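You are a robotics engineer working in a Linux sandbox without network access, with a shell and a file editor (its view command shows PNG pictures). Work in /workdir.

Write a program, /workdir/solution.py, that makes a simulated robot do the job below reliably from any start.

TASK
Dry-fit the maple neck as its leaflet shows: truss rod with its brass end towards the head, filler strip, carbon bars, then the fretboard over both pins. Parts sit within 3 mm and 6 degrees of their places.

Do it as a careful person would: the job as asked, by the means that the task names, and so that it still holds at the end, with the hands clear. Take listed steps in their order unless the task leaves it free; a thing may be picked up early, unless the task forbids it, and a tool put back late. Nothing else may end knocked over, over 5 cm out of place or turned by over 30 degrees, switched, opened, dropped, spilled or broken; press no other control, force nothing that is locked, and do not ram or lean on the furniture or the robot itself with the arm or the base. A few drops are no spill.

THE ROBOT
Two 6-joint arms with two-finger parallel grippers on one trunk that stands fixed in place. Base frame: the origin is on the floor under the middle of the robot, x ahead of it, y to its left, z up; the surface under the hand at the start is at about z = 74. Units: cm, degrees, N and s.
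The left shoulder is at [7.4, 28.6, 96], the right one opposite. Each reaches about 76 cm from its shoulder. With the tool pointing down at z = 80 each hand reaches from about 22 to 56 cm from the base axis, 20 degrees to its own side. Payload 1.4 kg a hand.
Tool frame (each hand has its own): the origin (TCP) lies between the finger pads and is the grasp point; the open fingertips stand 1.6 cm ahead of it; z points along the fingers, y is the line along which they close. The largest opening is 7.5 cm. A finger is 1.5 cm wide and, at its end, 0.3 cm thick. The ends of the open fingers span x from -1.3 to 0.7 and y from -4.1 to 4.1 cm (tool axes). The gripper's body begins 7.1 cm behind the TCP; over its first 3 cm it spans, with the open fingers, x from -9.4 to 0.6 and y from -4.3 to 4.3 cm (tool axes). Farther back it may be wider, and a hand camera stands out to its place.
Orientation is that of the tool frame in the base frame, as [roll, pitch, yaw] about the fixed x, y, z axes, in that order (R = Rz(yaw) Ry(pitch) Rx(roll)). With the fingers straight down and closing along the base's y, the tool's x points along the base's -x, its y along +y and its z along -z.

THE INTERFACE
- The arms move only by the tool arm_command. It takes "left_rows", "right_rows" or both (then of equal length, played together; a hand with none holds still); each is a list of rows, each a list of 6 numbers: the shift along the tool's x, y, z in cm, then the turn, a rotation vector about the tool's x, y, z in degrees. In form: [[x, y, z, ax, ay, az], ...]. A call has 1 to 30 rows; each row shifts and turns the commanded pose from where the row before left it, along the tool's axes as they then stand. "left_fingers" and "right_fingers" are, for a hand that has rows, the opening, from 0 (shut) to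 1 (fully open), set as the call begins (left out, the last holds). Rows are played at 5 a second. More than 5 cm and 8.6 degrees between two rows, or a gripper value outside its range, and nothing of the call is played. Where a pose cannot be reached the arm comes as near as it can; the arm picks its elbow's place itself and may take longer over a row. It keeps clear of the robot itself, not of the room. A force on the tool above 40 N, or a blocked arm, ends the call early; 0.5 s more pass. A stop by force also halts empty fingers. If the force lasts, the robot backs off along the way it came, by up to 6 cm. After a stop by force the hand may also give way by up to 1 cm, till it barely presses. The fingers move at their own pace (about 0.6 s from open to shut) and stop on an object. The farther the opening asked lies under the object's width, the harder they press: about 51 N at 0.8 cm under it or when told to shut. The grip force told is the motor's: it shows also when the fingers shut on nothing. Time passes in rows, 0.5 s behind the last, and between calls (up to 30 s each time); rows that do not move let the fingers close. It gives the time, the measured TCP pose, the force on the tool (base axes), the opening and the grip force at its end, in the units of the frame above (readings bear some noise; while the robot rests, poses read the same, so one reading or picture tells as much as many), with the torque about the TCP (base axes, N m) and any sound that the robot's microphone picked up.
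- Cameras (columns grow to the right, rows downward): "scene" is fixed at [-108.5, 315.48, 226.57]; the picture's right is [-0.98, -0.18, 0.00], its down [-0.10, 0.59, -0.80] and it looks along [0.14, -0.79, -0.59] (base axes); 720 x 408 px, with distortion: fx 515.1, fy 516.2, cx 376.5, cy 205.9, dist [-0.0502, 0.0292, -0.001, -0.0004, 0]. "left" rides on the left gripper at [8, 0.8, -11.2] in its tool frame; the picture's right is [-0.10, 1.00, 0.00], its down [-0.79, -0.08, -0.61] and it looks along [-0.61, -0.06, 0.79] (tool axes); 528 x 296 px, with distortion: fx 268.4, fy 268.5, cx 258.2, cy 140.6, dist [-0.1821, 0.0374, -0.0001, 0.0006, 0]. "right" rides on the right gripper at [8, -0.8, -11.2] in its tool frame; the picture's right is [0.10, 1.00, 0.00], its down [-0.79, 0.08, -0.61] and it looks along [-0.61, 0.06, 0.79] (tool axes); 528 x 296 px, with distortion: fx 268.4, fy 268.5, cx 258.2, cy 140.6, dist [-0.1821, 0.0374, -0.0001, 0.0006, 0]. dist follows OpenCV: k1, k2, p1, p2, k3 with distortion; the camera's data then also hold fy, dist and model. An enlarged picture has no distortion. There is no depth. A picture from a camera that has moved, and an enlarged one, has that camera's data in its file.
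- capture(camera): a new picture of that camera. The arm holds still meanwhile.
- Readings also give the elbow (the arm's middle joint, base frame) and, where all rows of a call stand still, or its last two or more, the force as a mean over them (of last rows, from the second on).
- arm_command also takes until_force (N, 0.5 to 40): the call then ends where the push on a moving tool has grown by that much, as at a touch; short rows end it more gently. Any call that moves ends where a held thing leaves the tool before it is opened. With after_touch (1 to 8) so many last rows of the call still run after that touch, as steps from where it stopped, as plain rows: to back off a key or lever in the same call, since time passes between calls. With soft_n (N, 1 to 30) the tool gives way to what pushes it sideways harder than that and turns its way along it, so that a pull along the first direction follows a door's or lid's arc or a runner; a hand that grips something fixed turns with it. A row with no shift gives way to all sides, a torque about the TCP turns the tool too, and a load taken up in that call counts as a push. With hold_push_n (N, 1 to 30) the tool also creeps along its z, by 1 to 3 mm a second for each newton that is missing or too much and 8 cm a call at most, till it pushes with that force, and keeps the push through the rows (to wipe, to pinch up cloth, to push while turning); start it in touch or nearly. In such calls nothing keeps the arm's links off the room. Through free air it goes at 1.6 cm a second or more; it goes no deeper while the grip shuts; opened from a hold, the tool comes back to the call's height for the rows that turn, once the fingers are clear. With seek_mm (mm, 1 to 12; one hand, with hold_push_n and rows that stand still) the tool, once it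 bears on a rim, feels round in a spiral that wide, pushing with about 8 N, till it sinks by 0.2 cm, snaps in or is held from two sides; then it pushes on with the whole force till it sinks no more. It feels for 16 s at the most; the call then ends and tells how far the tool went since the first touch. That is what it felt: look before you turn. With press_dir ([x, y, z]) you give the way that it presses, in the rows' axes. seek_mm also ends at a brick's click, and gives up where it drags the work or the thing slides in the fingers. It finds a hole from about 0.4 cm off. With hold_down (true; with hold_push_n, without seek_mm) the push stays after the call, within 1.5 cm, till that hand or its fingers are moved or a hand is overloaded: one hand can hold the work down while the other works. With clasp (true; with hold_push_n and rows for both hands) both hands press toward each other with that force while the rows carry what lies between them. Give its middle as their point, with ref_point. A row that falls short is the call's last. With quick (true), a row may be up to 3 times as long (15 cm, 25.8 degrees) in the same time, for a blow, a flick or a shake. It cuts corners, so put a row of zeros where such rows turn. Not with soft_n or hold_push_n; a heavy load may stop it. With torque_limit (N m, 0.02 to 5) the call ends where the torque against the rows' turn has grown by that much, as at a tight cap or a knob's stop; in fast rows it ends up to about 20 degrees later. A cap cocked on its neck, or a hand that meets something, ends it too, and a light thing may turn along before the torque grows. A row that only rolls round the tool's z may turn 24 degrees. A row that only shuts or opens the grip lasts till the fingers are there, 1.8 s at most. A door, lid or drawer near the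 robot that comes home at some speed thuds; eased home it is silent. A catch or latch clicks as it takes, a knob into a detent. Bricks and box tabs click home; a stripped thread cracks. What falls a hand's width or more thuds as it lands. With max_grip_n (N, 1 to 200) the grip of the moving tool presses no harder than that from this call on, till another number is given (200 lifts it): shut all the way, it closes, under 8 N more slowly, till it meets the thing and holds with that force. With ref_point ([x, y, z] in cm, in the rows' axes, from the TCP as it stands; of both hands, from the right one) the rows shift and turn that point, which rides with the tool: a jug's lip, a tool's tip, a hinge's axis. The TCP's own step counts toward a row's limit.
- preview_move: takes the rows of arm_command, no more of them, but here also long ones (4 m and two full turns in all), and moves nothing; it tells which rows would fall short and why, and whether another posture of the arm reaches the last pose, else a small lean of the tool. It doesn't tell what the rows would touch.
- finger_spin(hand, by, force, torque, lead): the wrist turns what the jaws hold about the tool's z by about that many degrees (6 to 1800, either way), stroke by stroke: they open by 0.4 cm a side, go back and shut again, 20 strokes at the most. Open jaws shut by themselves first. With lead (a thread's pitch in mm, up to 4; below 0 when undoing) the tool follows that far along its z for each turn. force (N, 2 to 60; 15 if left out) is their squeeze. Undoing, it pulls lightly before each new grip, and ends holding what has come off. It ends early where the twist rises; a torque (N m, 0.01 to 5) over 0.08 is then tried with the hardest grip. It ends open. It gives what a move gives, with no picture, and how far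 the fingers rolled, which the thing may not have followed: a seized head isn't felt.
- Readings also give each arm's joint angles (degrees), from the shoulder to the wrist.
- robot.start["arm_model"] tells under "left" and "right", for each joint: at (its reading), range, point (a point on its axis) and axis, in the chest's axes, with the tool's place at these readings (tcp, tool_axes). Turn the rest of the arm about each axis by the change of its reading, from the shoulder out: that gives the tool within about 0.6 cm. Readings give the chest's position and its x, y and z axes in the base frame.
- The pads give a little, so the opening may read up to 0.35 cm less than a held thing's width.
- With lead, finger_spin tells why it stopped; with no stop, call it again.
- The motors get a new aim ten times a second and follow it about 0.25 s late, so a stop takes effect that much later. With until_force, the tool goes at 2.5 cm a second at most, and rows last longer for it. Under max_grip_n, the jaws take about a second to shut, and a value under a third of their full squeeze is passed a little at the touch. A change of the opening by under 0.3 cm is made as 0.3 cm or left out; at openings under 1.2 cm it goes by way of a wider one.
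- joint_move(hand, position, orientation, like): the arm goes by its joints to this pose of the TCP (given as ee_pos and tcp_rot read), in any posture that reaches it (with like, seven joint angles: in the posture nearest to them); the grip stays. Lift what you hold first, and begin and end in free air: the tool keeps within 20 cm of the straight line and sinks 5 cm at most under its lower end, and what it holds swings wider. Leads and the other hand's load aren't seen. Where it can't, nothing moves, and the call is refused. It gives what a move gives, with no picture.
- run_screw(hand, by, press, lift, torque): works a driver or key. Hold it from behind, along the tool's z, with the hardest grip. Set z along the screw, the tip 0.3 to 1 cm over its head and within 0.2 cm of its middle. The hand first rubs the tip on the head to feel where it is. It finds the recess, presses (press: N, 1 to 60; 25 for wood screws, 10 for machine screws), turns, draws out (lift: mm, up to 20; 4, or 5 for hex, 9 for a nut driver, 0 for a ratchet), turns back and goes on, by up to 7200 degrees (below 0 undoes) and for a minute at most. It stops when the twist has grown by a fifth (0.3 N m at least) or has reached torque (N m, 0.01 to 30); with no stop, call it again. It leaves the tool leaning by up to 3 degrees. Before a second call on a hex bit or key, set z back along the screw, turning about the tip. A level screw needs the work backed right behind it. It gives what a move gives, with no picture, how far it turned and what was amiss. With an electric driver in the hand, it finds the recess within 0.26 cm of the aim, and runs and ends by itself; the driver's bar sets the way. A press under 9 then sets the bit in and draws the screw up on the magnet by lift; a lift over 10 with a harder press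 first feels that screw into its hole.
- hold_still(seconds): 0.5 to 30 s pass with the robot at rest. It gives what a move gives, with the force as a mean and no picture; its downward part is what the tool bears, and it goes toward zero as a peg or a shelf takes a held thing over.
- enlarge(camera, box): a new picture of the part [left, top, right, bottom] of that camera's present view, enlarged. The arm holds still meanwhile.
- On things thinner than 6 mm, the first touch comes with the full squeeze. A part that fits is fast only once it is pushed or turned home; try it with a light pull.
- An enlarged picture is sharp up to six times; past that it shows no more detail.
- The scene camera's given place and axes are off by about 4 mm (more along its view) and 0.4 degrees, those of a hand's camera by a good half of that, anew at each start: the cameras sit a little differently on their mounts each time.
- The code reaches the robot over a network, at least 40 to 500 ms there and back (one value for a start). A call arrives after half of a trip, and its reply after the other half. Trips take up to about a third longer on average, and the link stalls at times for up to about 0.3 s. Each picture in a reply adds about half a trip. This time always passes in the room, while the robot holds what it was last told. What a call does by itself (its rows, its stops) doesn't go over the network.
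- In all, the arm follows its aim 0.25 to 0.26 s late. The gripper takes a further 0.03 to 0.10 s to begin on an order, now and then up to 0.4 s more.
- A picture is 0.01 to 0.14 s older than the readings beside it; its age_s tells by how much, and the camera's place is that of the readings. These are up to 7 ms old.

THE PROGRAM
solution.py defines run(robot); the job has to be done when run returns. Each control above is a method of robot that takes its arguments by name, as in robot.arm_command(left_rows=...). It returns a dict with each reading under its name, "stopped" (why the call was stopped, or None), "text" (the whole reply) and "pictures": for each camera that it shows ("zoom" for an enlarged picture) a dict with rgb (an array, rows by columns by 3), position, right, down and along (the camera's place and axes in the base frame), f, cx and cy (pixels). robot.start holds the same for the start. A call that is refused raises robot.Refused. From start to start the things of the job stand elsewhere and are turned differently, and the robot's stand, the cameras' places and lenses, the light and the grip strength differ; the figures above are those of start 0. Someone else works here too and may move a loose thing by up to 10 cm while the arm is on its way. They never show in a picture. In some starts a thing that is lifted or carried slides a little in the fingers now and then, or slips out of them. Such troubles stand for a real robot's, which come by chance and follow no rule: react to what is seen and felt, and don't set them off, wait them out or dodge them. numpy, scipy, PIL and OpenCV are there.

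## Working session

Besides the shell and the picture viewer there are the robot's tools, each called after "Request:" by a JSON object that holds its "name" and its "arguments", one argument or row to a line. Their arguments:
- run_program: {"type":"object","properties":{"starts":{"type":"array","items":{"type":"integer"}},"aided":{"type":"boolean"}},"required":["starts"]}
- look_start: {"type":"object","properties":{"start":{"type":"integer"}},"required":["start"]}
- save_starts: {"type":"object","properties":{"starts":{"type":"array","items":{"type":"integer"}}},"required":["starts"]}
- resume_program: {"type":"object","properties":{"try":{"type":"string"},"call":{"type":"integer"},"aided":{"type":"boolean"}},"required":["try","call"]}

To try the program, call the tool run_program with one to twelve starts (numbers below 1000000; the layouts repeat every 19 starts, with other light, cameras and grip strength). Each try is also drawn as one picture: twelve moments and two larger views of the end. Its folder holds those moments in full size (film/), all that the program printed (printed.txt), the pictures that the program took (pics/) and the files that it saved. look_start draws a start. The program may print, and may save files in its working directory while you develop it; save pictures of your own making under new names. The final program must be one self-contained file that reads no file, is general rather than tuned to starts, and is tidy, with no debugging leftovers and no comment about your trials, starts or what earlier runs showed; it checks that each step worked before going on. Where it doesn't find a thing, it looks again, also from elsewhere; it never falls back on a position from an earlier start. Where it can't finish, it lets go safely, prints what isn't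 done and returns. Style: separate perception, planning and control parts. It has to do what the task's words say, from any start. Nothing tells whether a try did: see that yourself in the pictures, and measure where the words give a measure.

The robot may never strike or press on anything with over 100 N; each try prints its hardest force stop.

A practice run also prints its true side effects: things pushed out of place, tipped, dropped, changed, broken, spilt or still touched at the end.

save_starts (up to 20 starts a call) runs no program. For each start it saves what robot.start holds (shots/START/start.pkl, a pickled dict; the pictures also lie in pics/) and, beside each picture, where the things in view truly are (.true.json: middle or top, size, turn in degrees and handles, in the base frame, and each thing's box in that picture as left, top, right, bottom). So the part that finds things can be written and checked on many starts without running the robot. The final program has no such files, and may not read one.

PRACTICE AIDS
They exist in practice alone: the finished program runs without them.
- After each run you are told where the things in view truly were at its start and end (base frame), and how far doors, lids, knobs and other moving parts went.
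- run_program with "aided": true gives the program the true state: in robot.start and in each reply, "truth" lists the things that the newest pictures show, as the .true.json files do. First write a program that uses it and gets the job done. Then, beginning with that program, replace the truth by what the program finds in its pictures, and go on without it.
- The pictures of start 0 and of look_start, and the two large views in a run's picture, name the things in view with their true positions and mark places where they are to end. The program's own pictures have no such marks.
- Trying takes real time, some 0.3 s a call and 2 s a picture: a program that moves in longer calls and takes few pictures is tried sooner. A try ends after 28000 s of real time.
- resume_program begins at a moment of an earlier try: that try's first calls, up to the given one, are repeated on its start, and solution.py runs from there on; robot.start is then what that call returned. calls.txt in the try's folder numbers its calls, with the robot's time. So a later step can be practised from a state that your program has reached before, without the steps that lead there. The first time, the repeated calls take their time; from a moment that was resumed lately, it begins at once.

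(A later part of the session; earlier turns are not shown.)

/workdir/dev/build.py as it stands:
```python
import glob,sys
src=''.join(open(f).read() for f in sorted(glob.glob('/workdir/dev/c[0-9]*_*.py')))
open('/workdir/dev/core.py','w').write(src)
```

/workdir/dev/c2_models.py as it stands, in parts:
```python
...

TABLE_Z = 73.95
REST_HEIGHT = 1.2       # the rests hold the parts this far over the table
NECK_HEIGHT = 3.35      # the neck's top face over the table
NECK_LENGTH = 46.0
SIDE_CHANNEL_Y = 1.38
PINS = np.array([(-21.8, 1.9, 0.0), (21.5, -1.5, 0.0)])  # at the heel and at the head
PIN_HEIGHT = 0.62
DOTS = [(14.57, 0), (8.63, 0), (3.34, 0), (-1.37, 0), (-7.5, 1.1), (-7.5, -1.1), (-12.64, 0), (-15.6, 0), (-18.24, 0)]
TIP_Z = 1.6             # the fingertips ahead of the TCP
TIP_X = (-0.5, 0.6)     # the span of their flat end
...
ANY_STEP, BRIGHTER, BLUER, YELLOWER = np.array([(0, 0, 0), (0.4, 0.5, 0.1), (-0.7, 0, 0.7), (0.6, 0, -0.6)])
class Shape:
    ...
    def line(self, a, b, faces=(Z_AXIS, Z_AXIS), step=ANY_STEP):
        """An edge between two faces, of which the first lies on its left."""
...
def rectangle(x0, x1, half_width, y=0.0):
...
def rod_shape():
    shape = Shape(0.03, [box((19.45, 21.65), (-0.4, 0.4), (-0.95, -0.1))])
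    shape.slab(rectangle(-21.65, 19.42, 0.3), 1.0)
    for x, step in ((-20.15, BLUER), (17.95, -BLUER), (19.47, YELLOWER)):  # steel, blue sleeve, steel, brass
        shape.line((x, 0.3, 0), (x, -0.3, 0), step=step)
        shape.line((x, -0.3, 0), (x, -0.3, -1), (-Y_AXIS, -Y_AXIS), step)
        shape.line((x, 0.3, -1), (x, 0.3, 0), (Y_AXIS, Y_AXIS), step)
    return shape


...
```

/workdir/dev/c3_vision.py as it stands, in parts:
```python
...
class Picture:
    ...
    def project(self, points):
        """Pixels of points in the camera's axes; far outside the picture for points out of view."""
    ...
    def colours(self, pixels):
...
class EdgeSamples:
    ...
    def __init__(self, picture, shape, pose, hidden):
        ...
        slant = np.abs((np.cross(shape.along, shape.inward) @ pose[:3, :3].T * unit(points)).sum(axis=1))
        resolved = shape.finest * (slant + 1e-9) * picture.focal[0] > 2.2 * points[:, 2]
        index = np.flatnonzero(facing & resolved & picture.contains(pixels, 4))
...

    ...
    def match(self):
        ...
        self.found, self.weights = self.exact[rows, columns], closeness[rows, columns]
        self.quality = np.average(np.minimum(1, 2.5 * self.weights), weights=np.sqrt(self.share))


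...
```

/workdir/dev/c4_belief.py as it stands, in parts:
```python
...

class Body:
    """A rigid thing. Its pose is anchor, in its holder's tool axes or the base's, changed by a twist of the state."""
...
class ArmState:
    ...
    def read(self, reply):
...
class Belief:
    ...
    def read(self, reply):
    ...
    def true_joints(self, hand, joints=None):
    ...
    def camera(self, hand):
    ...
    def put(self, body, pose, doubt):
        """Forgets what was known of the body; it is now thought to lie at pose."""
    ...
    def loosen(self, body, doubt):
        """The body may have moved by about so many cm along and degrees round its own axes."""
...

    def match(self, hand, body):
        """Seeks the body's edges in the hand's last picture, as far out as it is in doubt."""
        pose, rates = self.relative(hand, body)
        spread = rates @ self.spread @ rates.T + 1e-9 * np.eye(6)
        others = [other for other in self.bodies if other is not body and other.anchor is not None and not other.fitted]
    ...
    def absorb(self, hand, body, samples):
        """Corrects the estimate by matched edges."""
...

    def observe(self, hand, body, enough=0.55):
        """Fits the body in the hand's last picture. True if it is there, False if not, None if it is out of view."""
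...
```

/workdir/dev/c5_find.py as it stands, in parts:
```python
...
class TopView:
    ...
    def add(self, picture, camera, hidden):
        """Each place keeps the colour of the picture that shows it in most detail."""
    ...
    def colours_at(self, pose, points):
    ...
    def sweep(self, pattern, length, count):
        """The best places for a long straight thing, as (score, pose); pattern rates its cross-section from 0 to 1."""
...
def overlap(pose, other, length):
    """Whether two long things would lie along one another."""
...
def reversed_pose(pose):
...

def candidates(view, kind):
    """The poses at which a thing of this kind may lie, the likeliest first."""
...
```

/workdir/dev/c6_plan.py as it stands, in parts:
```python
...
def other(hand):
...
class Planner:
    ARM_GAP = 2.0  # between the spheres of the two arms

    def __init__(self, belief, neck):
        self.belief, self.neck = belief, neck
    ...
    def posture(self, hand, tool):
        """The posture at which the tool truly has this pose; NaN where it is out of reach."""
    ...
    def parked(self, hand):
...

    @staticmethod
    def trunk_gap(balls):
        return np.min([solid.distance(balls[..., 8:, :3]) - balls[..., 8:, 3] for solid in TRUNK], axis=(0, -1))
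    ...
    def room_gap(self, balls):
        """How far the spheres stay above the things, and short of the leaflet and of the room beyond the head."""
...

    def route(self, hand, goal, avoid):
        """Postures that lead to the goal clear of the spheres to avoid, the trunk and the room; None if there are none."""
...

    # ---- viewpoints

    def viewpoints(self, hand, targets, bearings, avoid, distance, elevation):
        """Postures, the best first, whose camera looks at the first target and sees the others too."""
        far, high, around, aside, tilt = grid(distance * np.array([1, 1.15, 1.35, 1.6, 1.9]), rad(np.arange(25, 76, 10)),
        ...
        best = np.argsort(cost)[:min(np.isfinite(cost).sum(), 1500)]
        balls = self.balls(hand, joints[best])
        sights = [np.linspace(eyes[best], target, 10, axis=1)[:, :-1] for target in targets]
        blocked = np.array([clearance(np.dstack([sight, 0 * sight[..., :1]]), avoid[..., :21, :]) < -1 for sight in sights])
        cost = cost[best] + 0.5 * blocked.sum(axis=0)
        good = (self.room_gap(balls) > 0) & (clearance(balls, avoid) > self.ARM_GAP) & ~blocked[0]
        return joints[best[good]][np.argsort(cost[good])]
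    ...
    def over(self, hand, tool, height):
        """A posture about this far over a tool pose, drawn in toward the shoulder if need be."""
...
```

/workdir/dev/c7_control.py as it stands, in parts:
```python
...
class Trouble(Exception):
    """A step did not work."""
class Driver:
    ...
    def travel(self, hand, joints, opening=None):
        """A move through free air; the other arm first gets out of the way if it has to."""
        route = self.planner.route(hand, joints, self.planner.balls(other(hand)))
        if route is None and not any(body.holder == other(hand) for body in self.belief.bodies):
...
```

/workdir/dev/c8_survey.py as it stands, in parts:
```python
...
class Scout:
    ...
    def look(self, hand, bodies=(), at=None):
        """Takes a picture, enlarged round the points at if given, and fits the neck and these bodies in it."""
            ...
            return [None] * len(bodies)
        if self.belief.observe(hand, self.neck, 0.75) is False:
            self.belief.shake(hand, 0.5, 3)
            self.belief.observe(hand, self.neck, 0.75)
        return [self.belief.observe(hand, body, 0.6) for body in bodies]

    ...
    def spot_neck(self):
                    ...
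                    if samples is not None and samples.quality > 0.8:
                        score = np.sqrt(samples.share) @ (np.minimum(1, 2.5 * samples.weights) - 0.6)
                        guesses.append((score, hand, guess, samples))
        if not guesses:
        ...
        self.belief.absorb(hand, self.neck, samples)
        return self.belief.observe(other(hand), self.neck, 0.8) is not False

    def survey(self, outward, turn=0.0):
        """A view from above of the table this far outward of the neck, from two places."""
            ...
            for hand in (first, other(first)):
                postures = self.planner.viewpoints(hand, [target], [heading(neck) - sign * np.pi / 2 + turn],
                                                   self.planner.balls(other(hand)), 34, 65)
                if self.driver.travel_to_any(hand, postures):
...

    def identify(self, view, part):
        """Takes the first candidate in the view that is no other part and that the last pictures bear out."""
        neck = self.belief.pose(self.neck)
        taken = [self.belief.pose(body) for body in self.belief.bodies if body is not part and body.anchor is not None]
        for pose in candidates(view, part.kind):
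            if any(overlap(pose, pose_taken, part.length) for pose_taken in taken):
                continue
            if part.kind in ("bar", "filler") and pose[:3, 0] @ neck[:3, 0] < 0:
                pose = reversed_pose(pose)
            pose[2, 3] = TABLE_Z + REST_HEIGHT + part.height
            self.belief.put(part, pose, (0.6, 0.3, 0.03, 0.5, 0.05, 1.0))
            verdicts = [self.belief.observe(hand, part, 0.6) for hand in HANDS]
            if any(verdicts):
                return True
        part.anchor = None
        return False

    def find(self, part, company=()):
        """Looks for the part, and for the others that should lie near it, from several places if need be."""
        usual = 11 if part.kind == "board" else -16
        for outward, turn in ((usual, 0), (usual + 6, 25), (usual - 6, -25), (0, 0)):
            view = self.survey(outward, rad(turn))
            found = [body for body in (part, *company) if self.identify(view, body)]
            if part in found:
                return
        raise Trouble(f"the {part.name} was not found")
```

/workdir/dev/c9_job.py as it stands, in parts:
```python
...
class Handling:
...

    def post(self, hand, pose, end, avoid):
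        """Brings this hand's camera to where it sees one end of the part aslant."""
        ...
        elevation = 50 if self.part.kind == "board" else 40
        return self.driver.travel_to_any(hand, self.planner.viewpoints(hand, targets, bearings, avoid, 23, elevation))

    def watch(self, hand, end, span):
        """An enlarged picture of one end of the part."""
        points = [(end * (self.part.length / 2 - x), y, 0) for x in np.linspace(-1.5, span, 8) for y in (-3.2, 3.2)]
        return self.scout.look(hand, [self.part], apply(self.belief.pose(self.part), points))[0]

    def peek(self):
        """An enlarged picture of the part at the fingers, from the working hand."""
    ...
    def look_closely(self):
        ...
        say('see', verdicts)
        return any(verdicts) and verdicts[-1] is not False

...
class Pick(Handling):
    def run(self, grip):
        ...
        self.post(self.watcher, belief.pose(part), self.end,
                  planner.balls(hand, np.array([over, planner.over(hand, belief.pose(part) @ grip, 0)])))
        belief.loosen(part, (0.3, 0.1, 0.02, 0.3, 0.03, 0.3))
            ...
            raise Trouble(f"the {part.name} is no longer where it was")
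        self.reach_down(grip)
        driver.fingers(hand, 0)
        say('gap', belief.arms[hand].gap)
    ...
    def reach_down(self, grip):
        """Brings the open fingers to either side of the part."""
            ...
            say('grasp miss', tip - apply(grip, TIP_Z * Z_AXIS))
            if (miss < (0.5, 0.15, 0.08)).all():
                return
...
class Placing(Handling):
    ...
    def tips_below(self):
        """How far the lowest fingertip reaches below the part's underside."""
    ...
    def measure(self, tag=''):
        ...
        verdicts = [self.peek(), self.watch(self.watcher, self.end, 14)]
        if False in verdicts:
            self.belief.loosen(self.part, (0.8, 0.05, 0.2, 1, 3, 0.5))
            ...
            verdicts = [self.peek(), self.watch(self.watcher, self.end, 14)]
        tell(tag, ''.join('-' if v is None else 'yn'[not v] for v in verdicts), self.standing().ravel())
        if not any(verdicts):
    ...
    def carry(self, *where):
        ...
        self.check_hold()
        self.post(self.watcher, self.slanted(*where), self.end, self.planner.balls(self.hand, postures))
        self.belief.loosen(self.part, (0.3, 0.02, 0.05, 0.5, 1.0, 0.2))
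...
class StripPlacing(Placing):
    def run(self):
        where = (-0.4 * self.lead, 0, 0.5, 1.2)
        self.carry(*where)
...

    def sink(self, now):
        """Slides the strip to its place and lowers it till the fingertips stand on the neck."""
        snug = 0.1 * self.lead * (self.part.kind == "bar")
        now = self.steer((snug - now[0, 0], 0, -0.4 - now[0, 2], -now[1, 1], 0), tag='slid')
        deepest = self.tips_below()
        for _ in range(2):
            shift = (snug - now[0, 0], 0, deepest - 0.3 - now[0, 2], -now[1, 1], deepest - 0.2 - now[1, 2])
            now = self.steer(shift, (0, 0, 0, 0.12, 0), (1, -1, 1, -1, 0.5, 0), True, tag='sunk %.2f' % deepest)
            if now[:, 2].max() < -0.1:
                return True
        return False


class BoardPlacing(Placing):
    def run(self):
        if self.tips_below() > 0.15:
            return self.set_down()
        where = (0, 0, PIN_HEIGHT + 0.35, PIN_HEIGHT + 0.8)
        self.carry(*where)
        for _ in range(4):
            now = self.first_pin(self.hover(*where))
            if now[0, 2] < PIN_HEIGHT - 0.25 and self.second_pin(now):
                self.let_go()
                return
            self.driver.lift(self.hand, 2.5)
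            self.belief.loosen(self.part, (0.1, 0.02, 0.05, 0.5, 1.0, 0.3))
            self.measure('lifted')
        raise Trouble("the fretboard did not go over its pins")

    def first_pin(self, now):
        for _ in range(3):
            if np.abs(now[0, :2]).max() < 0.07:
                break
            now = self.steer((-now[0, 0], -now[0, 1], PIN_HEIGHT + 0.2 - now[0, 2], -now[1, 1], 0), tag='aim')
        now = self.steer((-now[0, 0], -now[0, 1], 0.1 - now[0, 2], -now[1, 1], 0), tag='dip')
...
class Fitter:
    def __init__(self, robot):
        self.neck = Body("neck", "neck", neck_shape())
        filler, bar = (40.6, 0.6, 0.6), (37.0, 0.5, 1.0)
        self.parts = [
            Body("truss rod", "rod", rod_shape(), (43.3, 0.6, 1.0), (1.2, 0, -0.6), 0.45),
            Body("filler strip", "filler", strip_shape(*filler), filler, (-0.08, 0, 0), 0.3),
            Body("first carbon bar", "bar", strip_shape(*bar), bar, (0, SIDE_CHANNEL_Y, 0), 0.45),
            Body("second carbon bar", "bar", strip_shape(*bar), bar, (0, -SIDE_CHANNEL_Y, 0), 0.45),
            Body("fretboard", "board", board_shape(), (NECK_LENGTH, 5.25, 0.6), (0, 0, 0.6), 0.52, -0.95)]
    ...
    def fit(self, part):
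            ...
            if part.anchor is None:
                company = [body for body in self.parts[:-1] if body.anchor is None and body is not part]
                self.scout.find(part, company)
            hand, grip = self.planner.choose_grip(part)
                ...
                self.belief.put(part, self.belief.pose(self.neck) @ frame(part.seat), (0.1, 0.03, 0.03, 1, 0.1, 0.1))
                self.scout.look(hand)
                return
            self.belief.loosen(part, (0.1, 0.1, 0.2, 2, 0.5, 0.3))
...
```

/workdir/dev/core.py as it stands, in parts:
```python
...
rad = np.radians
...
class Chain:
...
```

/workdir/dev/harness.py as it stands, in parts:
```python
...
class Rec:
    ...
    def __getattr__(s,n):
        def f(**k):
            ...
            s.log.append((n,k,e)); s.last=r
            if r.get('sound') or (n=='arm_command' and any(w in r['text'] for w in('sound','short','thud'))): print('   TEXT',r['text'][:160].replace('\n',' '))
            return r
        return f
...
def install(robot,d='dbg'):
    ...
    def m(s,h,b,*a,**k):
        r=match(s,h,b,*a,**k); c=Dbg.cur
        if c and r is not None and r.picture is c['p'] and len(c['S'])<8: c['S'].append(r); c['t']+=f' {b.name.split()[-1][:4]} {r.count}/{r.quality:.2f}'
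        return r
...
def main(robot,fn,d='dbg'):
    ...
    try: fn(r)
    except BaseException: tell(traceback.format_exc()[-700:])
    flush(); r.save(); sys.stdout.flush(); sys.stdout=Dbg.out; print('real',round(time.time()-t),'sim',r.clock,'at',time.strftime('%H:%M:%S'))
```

View /workdir/v/s.png

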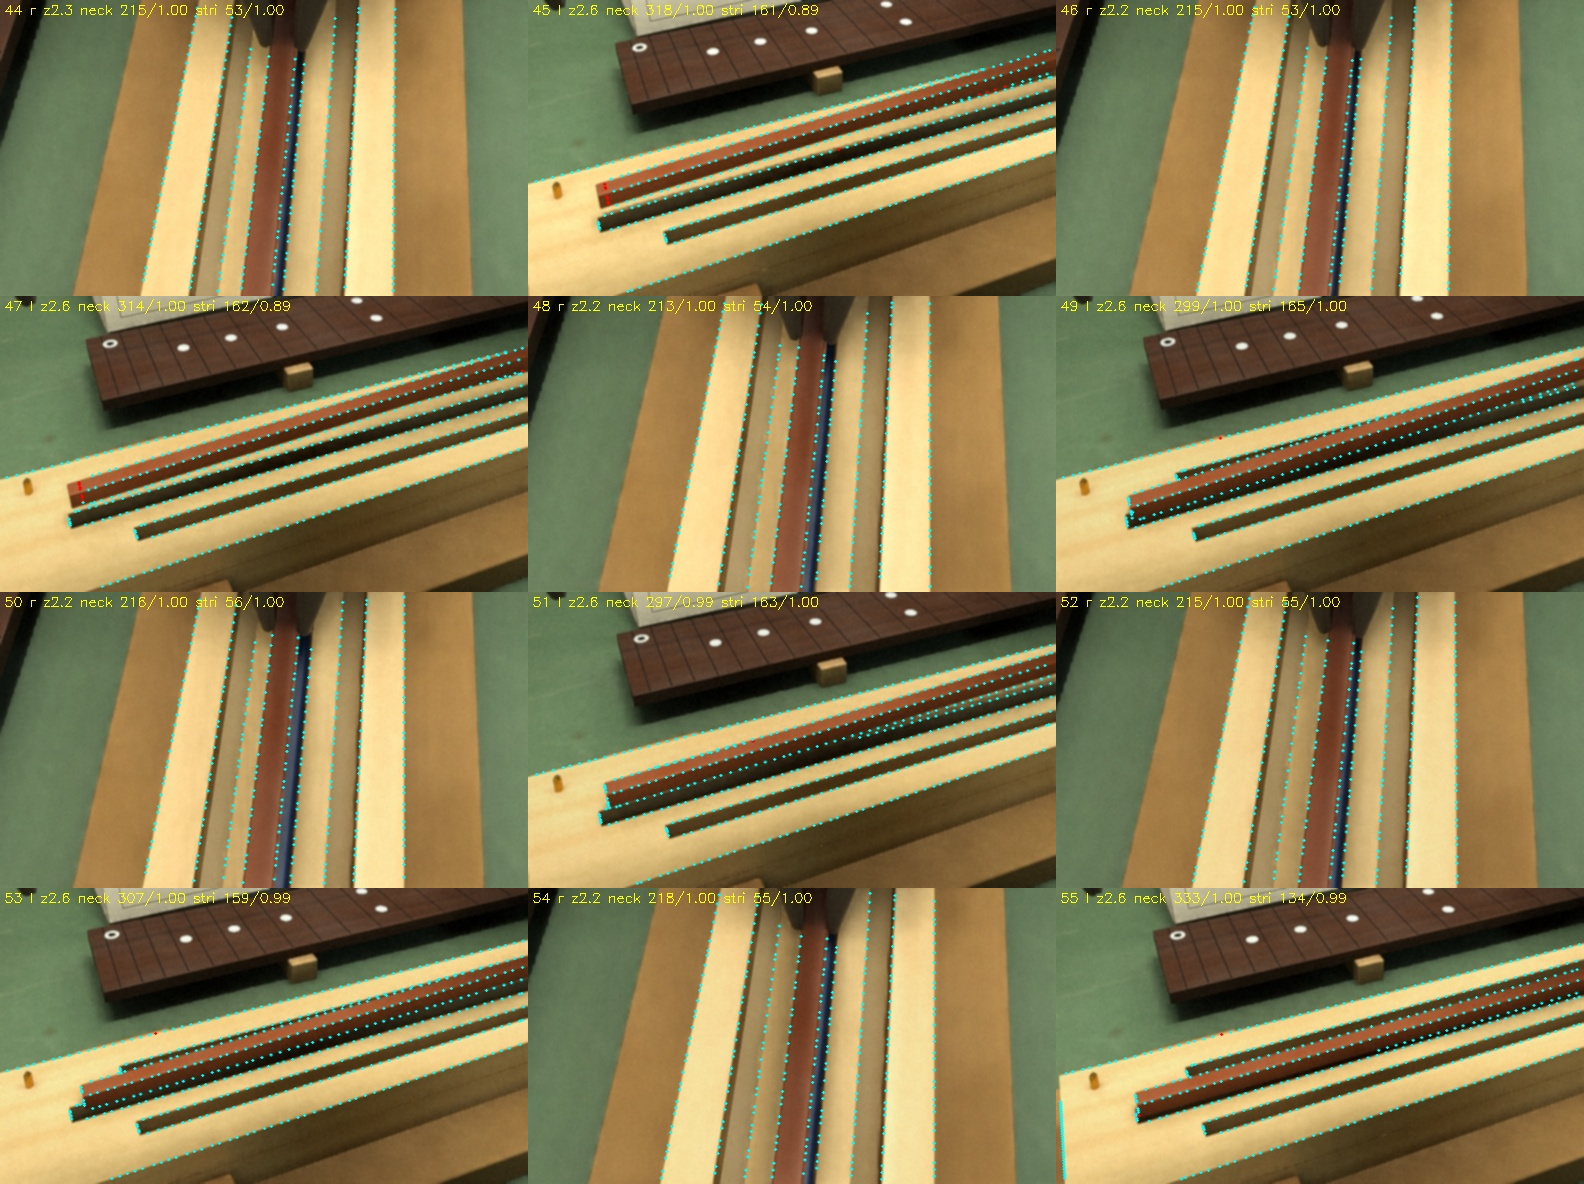

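```bash
cd /workdir && python3 - <<'E'
import json,glob
for s in range(19):
    seen={}
    for f in glob.glob(f'shots/{s}/pics/*.true.json'):
        for t in json.load(open(f))['things']: seen[t['name']]=(t['yaw'],t['foot_top_z'])
    print(s,{k[-9:]:v for k,v in seen.items() if k in('truss rod','slotted fretboard','strip rest')})
E
python3 - <<'E'
def sub(f,*pairs):
    p='/workdir/dev/'+f; s=open(p).read()
    for a,b in zip(pairs[::2],pairs[1::2]):
        assert s.count(a)==1,(f,a,s.count(a)); s=s.replace(a,b)
    open(p,'w').write(s)
open('/workdir/dev/ed.py','w').write('''def sub(f,*pairs):
    p='/workdir/dev/'+f; s=open(p).read()
    for a,b in zip(pairs[::2],pairs[1::2]):
        assert s.count(a)==1,(f,a,s.count(a)); s=s.replace(a,b)
    open(p,'w').write(s)
def between(f,a,b,new):
    p='/workdir/dev/'+f; s=open(p).read(); assert s.count(a)==1,(f,a,s.count(a)); i=s.index(a); j=s.index(b,i+1) if b else len(s)
    open(p,'w').write(s[:i]+new+s[j:])
''')
E
cd dev && python3 - <<'E'
from ed import *
sub('c2_models.py','TABLE_Z = 73.95','TABLE_Z = 74.0','NECK_HEIGHT = 3.35 ','NECK_HEIGHT = 3.4  ',
 'box((19.45, 21.65), (-0.4, 0.4), (-0.95, -0.1))','box((19.45, 21.65), (-0.4, 0.4), (-0.9, -0.05))',
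 'rectangle(-21.65, 19.42, 0.3), 1.0)','rectangle(-21.65, 19.42, 0.31), 0.95)',
 '''        shape.line((x, 0.3, 0), (x, -0.3, 0), step=step)
        shape.line((x, -0.3, 0), (x, -0.3, -1), (-Y_AXIS, -Y_AXIS), step)
        shape.line((x, 0.3, -1), (x, 0.3, 0), (Y_AXIS, Y_AXIS), step)''',
 '''        shape.line((x, 0.31, 0), (x, -0.31, 0), step=step)
        shape.line((x, -0.31, 0), (x, -0.31, -0.95), (-Y_AXIS, -Y_AXIS), step)
        shape.line((x, 0.31, -0.95), (x, 0.31, 0), (Y_AXIS, Y_AXIS), step)''',
 'PIN_HEIGHT = 0.62\n','PIN_HEIGHT = 0.62\nSLEEVE_X, NUT_X = -1.1, 20.55  # the middles of the truss rod\'s blue sleeve and of its brass end\n')
sub('c3_vision.py','> 2.2 * points[:, 2]','> 1.6 * points[:, 2]',
 '''        self.quality = np.average(np.minimum(1, 2.5 * self.weights), weights=np.sqrt(self.share))
''','''        self.quality, self.end_quality = self.matched(self.index >= 0), self.matched(~self.long)

    def matched(self, chosen):
        """The share of these points that lie on a step; NaN if they are too few to tell."""
        if chosen.sum() < 8:
            return np.nan
        return np.average(np.minimum(1, 2.5 * self.weights[chosen]), weights=np.sqrt(self.share[chosen]))
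''')
sub('c4_belief.py','class Body:','ABSENT, SIDES, WHOLE = range(3)  # what a picture shows of a thing: nothing, its long edges, or an end too\n\n\nclass Body:',
 'def match(self, hand, body):','def match(self, hand, body, slide=0.0):',
 'spread = rates @ self.spread @ rates.T + 1e-9 * np.eye(6)','spread = rates @ self.spread @ rates.T + np.diag([slide ** 2, 0, 0, 0, 0, 0]) + 1e-9 * np.eye(6)')
between('c4_belief.py','    def observe(self',None,'''    def observe(self, hand, body, enough):
        """Fits the body in the hand's last picture, and tells what of it is there; None if it is out of view."""
        samples = self.match(hand, body)
        if samples is None:
            return None
        if samples.quality < enough:
            return ABSENT
        if body.kind != "neck" and samples.end_quality < 0.4:
            slid = self.match(hand, body, 1.0)
            if slid is not None and slid.quality >= enough and slid.end_quality > 0.5:
                self.loosen(body, (1.0, 0, 0, 0, 0, 0))
                samples = slid
        self.absorb(hand, body, samples)
        return WHOLE if samples.end_quality >= 0.4 else SIDES
''')
between('c5_find.py','def candidates(view, kind):',None,'''def candidates(view, kind, ahead=X_AXIS):
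    """The poses at which a thing of this kind may lie, the likeliest first. It points ahead unless it shows otherwise."""
    pattern, length, count, least = {
        "neck": (neck_pattern, 37.2, 2, 0.15), "rod": (rod_pattern, 38.1, 2, 0.4), "filler": (filler_pattern, 40.6, 3, 0.4),
        "bar": (bar_pattern, 37.0, 6, 0.4), "board": (board_pattern, NECK_LENGTH, 2, 0.35)}[kind]
    poses = [pose if pose[:3, 0] @ ahead > 0 else reversed_pose(pose)
             for score, pose in view.sweep(pattern, length, count) if score > least]
    patch = np.array([(x, y, 0) for x in (-0.3, 0, 0.3) for y in (-0.3, 0, 0.3)])

    def brass(pose):
        return np.sort(view.colours_at(pose, 2 * patch + (NUT_X - SLEEVE_X) * X_AXIS) @ YELLOWER)[-3:].mean()

    def dots(pose):
        return np.mean([view.colours_at(pose, patch + (*dot, 0))[:, 2].max() for dot in DOTS])

    if kind == "rod":
        poses = [reversed_pose(pose) if brass(reversed_pose(pose)) > brass(pose) + 0.2 else pose for pose in poses]
        return [pose @ frame(-SLEEVE_X * X_AXIS) for pose in poses]
    if kind == "board":
        return [max(pose, reversed_pose(pose), key=dots) for pose in poses]
    return poses
''')
sub('c6_plan.py','''    ARM_GAP = 2.0  # between the spheres of the two arms

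''','',
'''    @staticmethod
    def trunk_gap(balls):''','''    def arm_gap(self, hand, joints, others):
        """The spare room between this arm at each posture and the other arm at any of its.

        It has to be there both truly and by the readings, which the robot's own guard goes by.
        """
        arms = self.belief.arms
        return np.minimum(clearance(self.balls(hand, joints), self.balls(other(hand), others)) - 0.7,
                          clearance(arms[hand].chain.balls(joints), arms[other(hand)].chain.balls(others)) - 2.7)

    @staticmethod
    def trunk_gap(balls):''')
between('c6_plan.py','    def route(self','    # ---- viewpoints','''    def route(self, hand, goal):
        """Postures that lead to the goal clear of the other arm, the trunk and the room; None if there are none."""
        here, chain = self.belief.joints(hand), self.belief.arms[hand].chain
        tools = chain.forward(self.belief.true_joints(hand, np.array([here, goal])))
        ups = list(self.posture(hand, frame((-4, 0, 6)) @ tools))
        ways = [[], ups[:1], ups[1:], ups]
        if any(body.holder == hand for body in self.belief.bodies):  # a long part turns round high up, in the open
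            places = apply(self.belief.pose(self.neck), [(x, self.outward() * y, 16) for y in (-8, -4, -12) for x in (0, -8, 8)])
            ways += [list(self.posture(hand, pose_of(tools[:, :3, :3], place))) for place in places]
        else:
            ways += [[self.parked(hand)], [ups[0], self.parked(hand), ups[1]]]
        for way in ways:
            way = np.array([here, *way, goal])
            if np.isnan(way).any():
                continue
            joints = np.linspace(way[:-1], way[1:], 14, axis=1).reshape(-1, 6)
            balls, arm_gaps = self.balls(hand, joints), self.arm_gap(hand, joints, self.belief.joints(other(hand)))
            gaps = np.array([self.trunk_gap(balls), self.trunk_gap(chain.balls(joints)), self.room_gap(balls)])
            if (arm_gaps.min() > min(0, arm_gaps[0] - 0.3)
                    and (gaps.min(axis=1) > np.minimum(0, np.minimum(gaps[:, 0], gaps[:, -1]) - 0.7)).all()):
                return list(way[1:])
        return None

''')
sub('c6_plan.py','def viewpoints(self, hand, targets, bearings, avoid, distance, elevation):','def viewpoints(self, hand, targets, bearings, others, distance, elevation):',
 '''"""Postures, the best first, whose camera looks at the first target and sees the others too."""''','''"""Postures, the best first, whose camera looks at the first target past the other arm at any of its postures."""''',
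 '''        balls = self.balls(hand, joints[best])
''','''        avoid = self.balls(other(hand), others)[..., :21, :]
''',', avoid[..., :21, :]) < -1',', avoid) < -1',
 'good = (self.room_gap(balls) > 0) & (clearance(balls, avoid) > self.ARM_GAP) & ~blocked[0]','good = (self.room_gap(self.balls(hand, joints[best])) > 0) & (self.arm_gap(hand, joints[best], others) > 1) & ~blocked[0]')
s=open('c7_control.py').read().replace('self.planner.route(hand, joints, self.planner.balls(other(hand)))','self.planner.route(hand, joints)'); open('c7_control.py','w').write(s)
sub('c8_survey.py','self.neck, 0.75) is False:','self.neck, 0.75) == ABSENT:','self.neck, 0.8) is not False','self.neck, 0.8) != ABSENT',
 '''[heading(neck) - sign * np.pi / 2 + turn],
                                                   self.planner.balls(other(hand)), 34, 65)''','''[heading(neck) - sign * np.pi / 2 + turn],
                                                   self.belief.joints(other(hand)), 34, 65)''')
between('c8_survey.py','    def identify(self',None,'''    def identify(self, view, part):
        """Takes the candidate in the view that the last pictures bear out best, if any."""
        neck, rated = self.belief.pose(self.neck), []
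        taken = [neck @ frame(y * Y_AXIS) for y in (-4.5, -3, -1.5, 0, 1.5, 3, 4.5)]
        taken += [self.belief.pose(body) for body in self.belief.bodies if body is not part and body.anchor is not None]
        doubt = (0.6, 0.3, 0.03, 0.5, 0.05, 1.0)
        for pose in candidates(view, part.kind, neck[:3, 0]):
            if not any(overlap(pose, pose_taken, part.length) for pose_taken in taken):
                pose[2, 3] = TABLE_Z + REST_HEIGHT + part.height
                self.belief.put(part, pose, doubt)
                matches = filter(None, (self.belief.match(hand, part) for hand in HANDS))
                rated.append((sum(samples.evidence for samples in matches), pose))
        part.anchor = None
        say('candidates', [(round(score, 1), pose[:2, 3].round(1)) for score, pose in rated])
        if rated:
            self.belief.put(part, max(rated, key=lambda item: item[0])[1], doubt)
            if not any([self.belief.observe(hand, part, 0.6) for hand in HANDS]):
                part.anchor = None
        return part.anchor is not None

    def find(self, part):
        """Looks for the part, from several places if need be."""
        usual = 11 if part.kind == "board" else -16
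        for outward, turn in ((usual, 0), (usual + 6, 25), (usual - 6, -25), (0, 0)):
            if self.identify(self.survey(outward, rad(turn)), part):
                return
        raise Trouble(f"the {part.name} was not found")

    def shows_brass(self, hand, rod, end):
        """Whether the hand's last picture shows brass beyond the steel at this end of the rod."""
        picture = self.belief.arms[hand].picture
        points = [(SLEEVE_X + end * (NUT_X - SLEEVE_X + x), 0, -0.45) for x in (-0.5, -0.25, 0, 0.25, 0.5)]
        seen = inverse(self.belief.camera(hand)) @ self.belief.pose(rod)
        pixels = picture.project(apply(seen, np.add.outer([-2.5, 0, 2.5], np.zeros((5, 1))) * Y_AXIS + points))
        yellow = np.median(np.log(picture.colours(pixels) + 10) @ YELLOWER, axis=1)
        say('brass', end, yellow)
        return yellow[1] > yellow[[0, 2]].min() + 0.3

    def lies_flush(self, hand, strip):
        """Whether the hand's last picture shows both rims of the strip's channel: a strip that stands out hides one."""
        samples = self.belief.match(hand, self.neck)
        if samples is None:
            return True
        aside = samples.shape.points[samples.index, 1] - strip.seat[1]
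        rims = [samples.matched(samples.long & (np.abs(side * aside - 0.33) < 0.1)) for side in (-1, 1)]
        say('rims', rims)
        return not any(rim < 0.6 for rim in rims)
''')
sub('c3_vision.py','''self.matched(~self.long)
''','''self.matched(~self.long)
        self.evidence = np.sqrt(self.share) @ (np.minimum(1, 2.5 * self.weights) - 0.6)
''')
sub('c8_survey.py','''                        score = np.sqrt(samples.share) @ (np.minimum(1, 2.5 * samples.weights) - 0.6)
                        guesses.append((score, hand, guess, samples))''','''                        guesses.append((samples.evidence, hand, guess, samples))''')
sub('c9_job.py','def post(self, hand, pose, end, avoid):','def post(self, hand, pose, end, others):','bearings, avoid, 23','bearings, others, 23',
 'planner.balls(hand, np.array([over, planner.over(hand, belief.pose(part) @ grip, 0)])))','np.array([over, planner.over(hand, belief.pose(part) @ grip, 0)]))',
 'self.end, self.planner.balls(self.hand, postures))','self.end, postures)',
 'for x in np.linspace(-1.5, span, 8) for y','for x in np.linspace(-2.5, span, 8) for y',
 'return any(verdicts) and verdicts[-1] is not False','return any(verdicts) and verdicts[-1] in (WHOLE, None)',
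 '''        self.reach_down(grip)
''','''        if part.kind == "rod" and self.scout.shows_brass(self.watcher, part, self.end) != (self.end > 0):
            belief.put(part, belief.pose(part) @ turned_about(SLEEVE_X * X_AXIS, rotation(np.pi * Z_AXIS)), (0.3, 0.2, 0.03, 0.5, 0.05, 0.5))
            raise Trouble("the truss rod lies the other way round")
        self.reach_down(grip)
''',
 '(miss < (0.5, 0.15, 0.08)).all()','(miss < (0.5, 0.2, 0.15 * part.height)).all()',
 'if False in verdicts:','if ABSENT in verdicts:',"''.join('-' if v is None else 'yn'[not v] for v in verdicts)","''.join('-' if v is None else 'nsW'[v] for v in verdicts)",
 'where = (-0.4 * self.lead, 0, 0.5, 1.2)','where = (-0.4 * self.lead, 0, 0.55, 1.05)',
 '''(43.3, 0.6, 1.0), (1.2, 0, -0.6), 0.45)''','''(43.3, 0.62, 0.95), (1.2, 0, -0.65), 0.42)''','(37.0, 0.5, 1.0)','(37.0, 0.5, 0.95)',
 '(-0.08, 0, 0), 0.3)','(-0.08, 0, -0.05), 0.3)','(0, SIDE_CHANNEL_Y, 0), 0.45)','(0, SIDE_CHANNEL_Y, -0.05), 0.42)','(0, -SIDE_CHANNEL_Y, 0), 0.45)','(0, -SIDE_CHANNEL_Y, -0.05), 0.42)',
 '''                company = [body for body in self.parts[:-1] if body.anchor is None and body is not part]
                self.scout.find(part, company)''','''                self.scout.find(part)''',
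 '''                self.scout.look(hand)
                return''','''                placing.check()
                return''')
between('c9_job.py','    def sink(self, now):','class BoardPlacing','''    def sink(self, now):
        """Slides the strip to its place and lowers it till the fingertips stand on the neck.

        The rod and the bars fill their channels, so they are kept against the leading end's wall.
        """
        walled = self.part.kind != "filler"
        x = 0.35 * self.lead * walled
        now = self.steer((x - now[0, 0], 0, -0.5 - now[0, 2], -now[1, 1], 0), tag='slid')
        deepest = self.tips_below()
        for _ in range(4):
            down = np.minimum(deepest - 0.25 - now[:2, 2], 0)
            shift = (x - now[0, 0], 0, down[0], -now[1, 1], down[1])
            now = self.steer(shift, (0, 0, 0, 0.12, 0), (1, -1, 1, -1, 0.5, 0), True, tag='sunk %.2f' % deepest)
            placed = self.lead * now[0, 0] > -0.03 if walled else abs(now[0, 0]) < 0.14
            if placed and (now[:, 2] < (-0.12, -0.12, 0)).all():
                return True
            if now[0, 2] > -0.05:
                break
        return False

    def check(self):
        """Looks at both ends of the strip that has been let go."""
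        pose = self.belief.pose(self.part)
        self.watch(self.watcher, self.end, 6)
        flush = [self.scout.lies_flush(self.watcher, self.part)]
        if self.post(self.hand, pose, -self.end, self.belief.joints(self.watcher)):
            self.scout.look(self.hand)
            self.watch(self.hand, -self.end, 6)
            flush.append(self.scout.lies_flush(self.hand, self.part))
        tell('flush', flush)
        return all(flush)


''')
sub('c9_job.py','''return self.scout.look(hand, [self.part], apply(self.belief.pose(self.part), points))[0]

    def peek''','''return self.scout.look(hand, [self.part], apply(self.belief.pose(self.part), points))[0]

    def peek''')
sub('c8_survey.py','return [self.belief.observe(hand, body, 0.6) for body in bodies]','return [None if body.fitted else self.belief.observe(hand, body, 0.6) for body in bodies]')
sub('harness.py',"c['t']+=f' {b.name.split()[-1][:4]} {r.count}/{r.quality:.2f}'","c['t']+=f' {b.kind[:4]} {r.count}/{r.quality:.2f}'+(f'/{r.end_quality:.2f}' if r.end_quality>=0 and b.kind!='neck' else '')",
 "except BaseException: tell(traceback.format_exc()[-700:])","except BaseException as e: say(traceback.format_exc()); tb=traceback.extract_tb(e.__traceback__); tell('EXC',repr(e),[(f.name,f.lineno) for f in tb[-6:]])",
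 "print('   TEXT',r['text'][:160].replace('\\n',' '))","print('   TEXT',[l for l in r['text'].split('\\n') if any(w in l for w in('sound','short','thud'))])")
E
python3 build.py; python3 -c "import core"
```

```text
0 {'truss rod': (-96.0, [75.2, 76.1]), 'fretboard': (-87.0, [75.2, 75.8]), 'trip rest': (-96.0, [74.0, 75.5])}
1 {'truss rod': (-137.0, [75.2, 76.1]), 'fretboard': (-135.0, [75.2, 75.8]), 'trip rest': (-137.0, [74.0, 75.5])}
2 {'truss rod': (-91.0, [75.2, 76.1]), 'fretboard': (-92.0, [75.2, 75.8]), 'trip rest': (-91.0, [74.0, 75.5])}
3 {'truss rod': (-95.0, [75.2, 76.1]), 'fretboard': (-90.0, [75.2, 75.8]), 'trip rest': (-95.0, [74.0, 75.5])}
4 {'truss rod': (-40.0, [75.2, 76.1]), 'fretboard': (-48.0, [75.2, 75.8]), 'trip rest': (-40.0, [74.0, 75.5])}
5 {'truss rod': (-83.0, [75.2, 76.1]), 'fretboard': (-91.0, [75.2, 75.8]), 'trip rest': (-83.0, [74.0, 75.5])}
6 {'truss rod': (-40.0, [75.2, 76.1]), 'fretboard': (-45.0, [75.2, 75.8]), 'trip rest': (-40.0, [74.0, 75.5])}
7 {'truss rod': (-51.0, [75.2, 76.1]), 'fretboard': (-45.0, [75.2, 75.8]), 'trip rest': (-51.0, [74.0, 75.5])}
8 {'truss rod': (-93.0, [75.2, 76.1]), 'fretboard': (-88.0, [75.2, 75.8]), 'trip rest': (-93.0, [74.0, 75.5])}
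9 {'truss rod': (-87.0, [75.2, 76.1]), 'fretboard': (-91.0, [75.2, 75.8]), 'trip rest': (-87.0, [74.0, 75.5])}
10 {'truss rod': (-95.0, [75.2, 76.1]), 'fretboard': (-88.0, [75.2, 75.8]), 'trip rest': (-95.0, [74.0, 75.5])}
11 {'truss rod': (-91.0, [75.2, 76.1]), 'fretboard': (-88.0, [75.2, 75.8]), 'trip rest': (-91.0, [74.0, 75.5])}
12 {'truss rod': (-91.0, [75.2, 76.1]), 'fretboard': (-89.0, [75.2, 75.8]), 'trip rest': (-91.0, [74.0, 75.5])}
13 {'truss rod': (-89.0, [75.2, 76.1]), 'fretboard': (-92.0, [75.2, 75.8]), 'trip rest': (-89.0, [74.0, 75.5])}
14 {'truss rod': (-97.0, [75.2, 76.1]), 'fretboard': (-90.0, [75.2, 75.8]), 'trip rest': (-97.0, [74.0, 75.5])}
15 {'truss rod': (-86.0, [75.2, 76.1]), 'fretboard': (-88.0, [75.2, 75.8]), 'trip rest': (-86.0, [74.0, 75.5])}
16 {'truss rod': (-93.0, [75.2, 76.1]), 'fretboard': (-92.0, [75.2, 75.8]), 'trip rest': (-93.0, [74.0, 75.5])}
17 {'truss rod': (-88.0, [75.2, 76.1]), 'fretboard': (-90.0, [75.2, 75.8]), 'trip rest': (-88.0, [74.0, 75.5])}
18 {'truss rod': (-86.0, [75.2, 76.1]), 'fretboard': (-87.0, [75.2, 75.8]), 'trip rest': (-86.0, [74.0, 75.5])}
```

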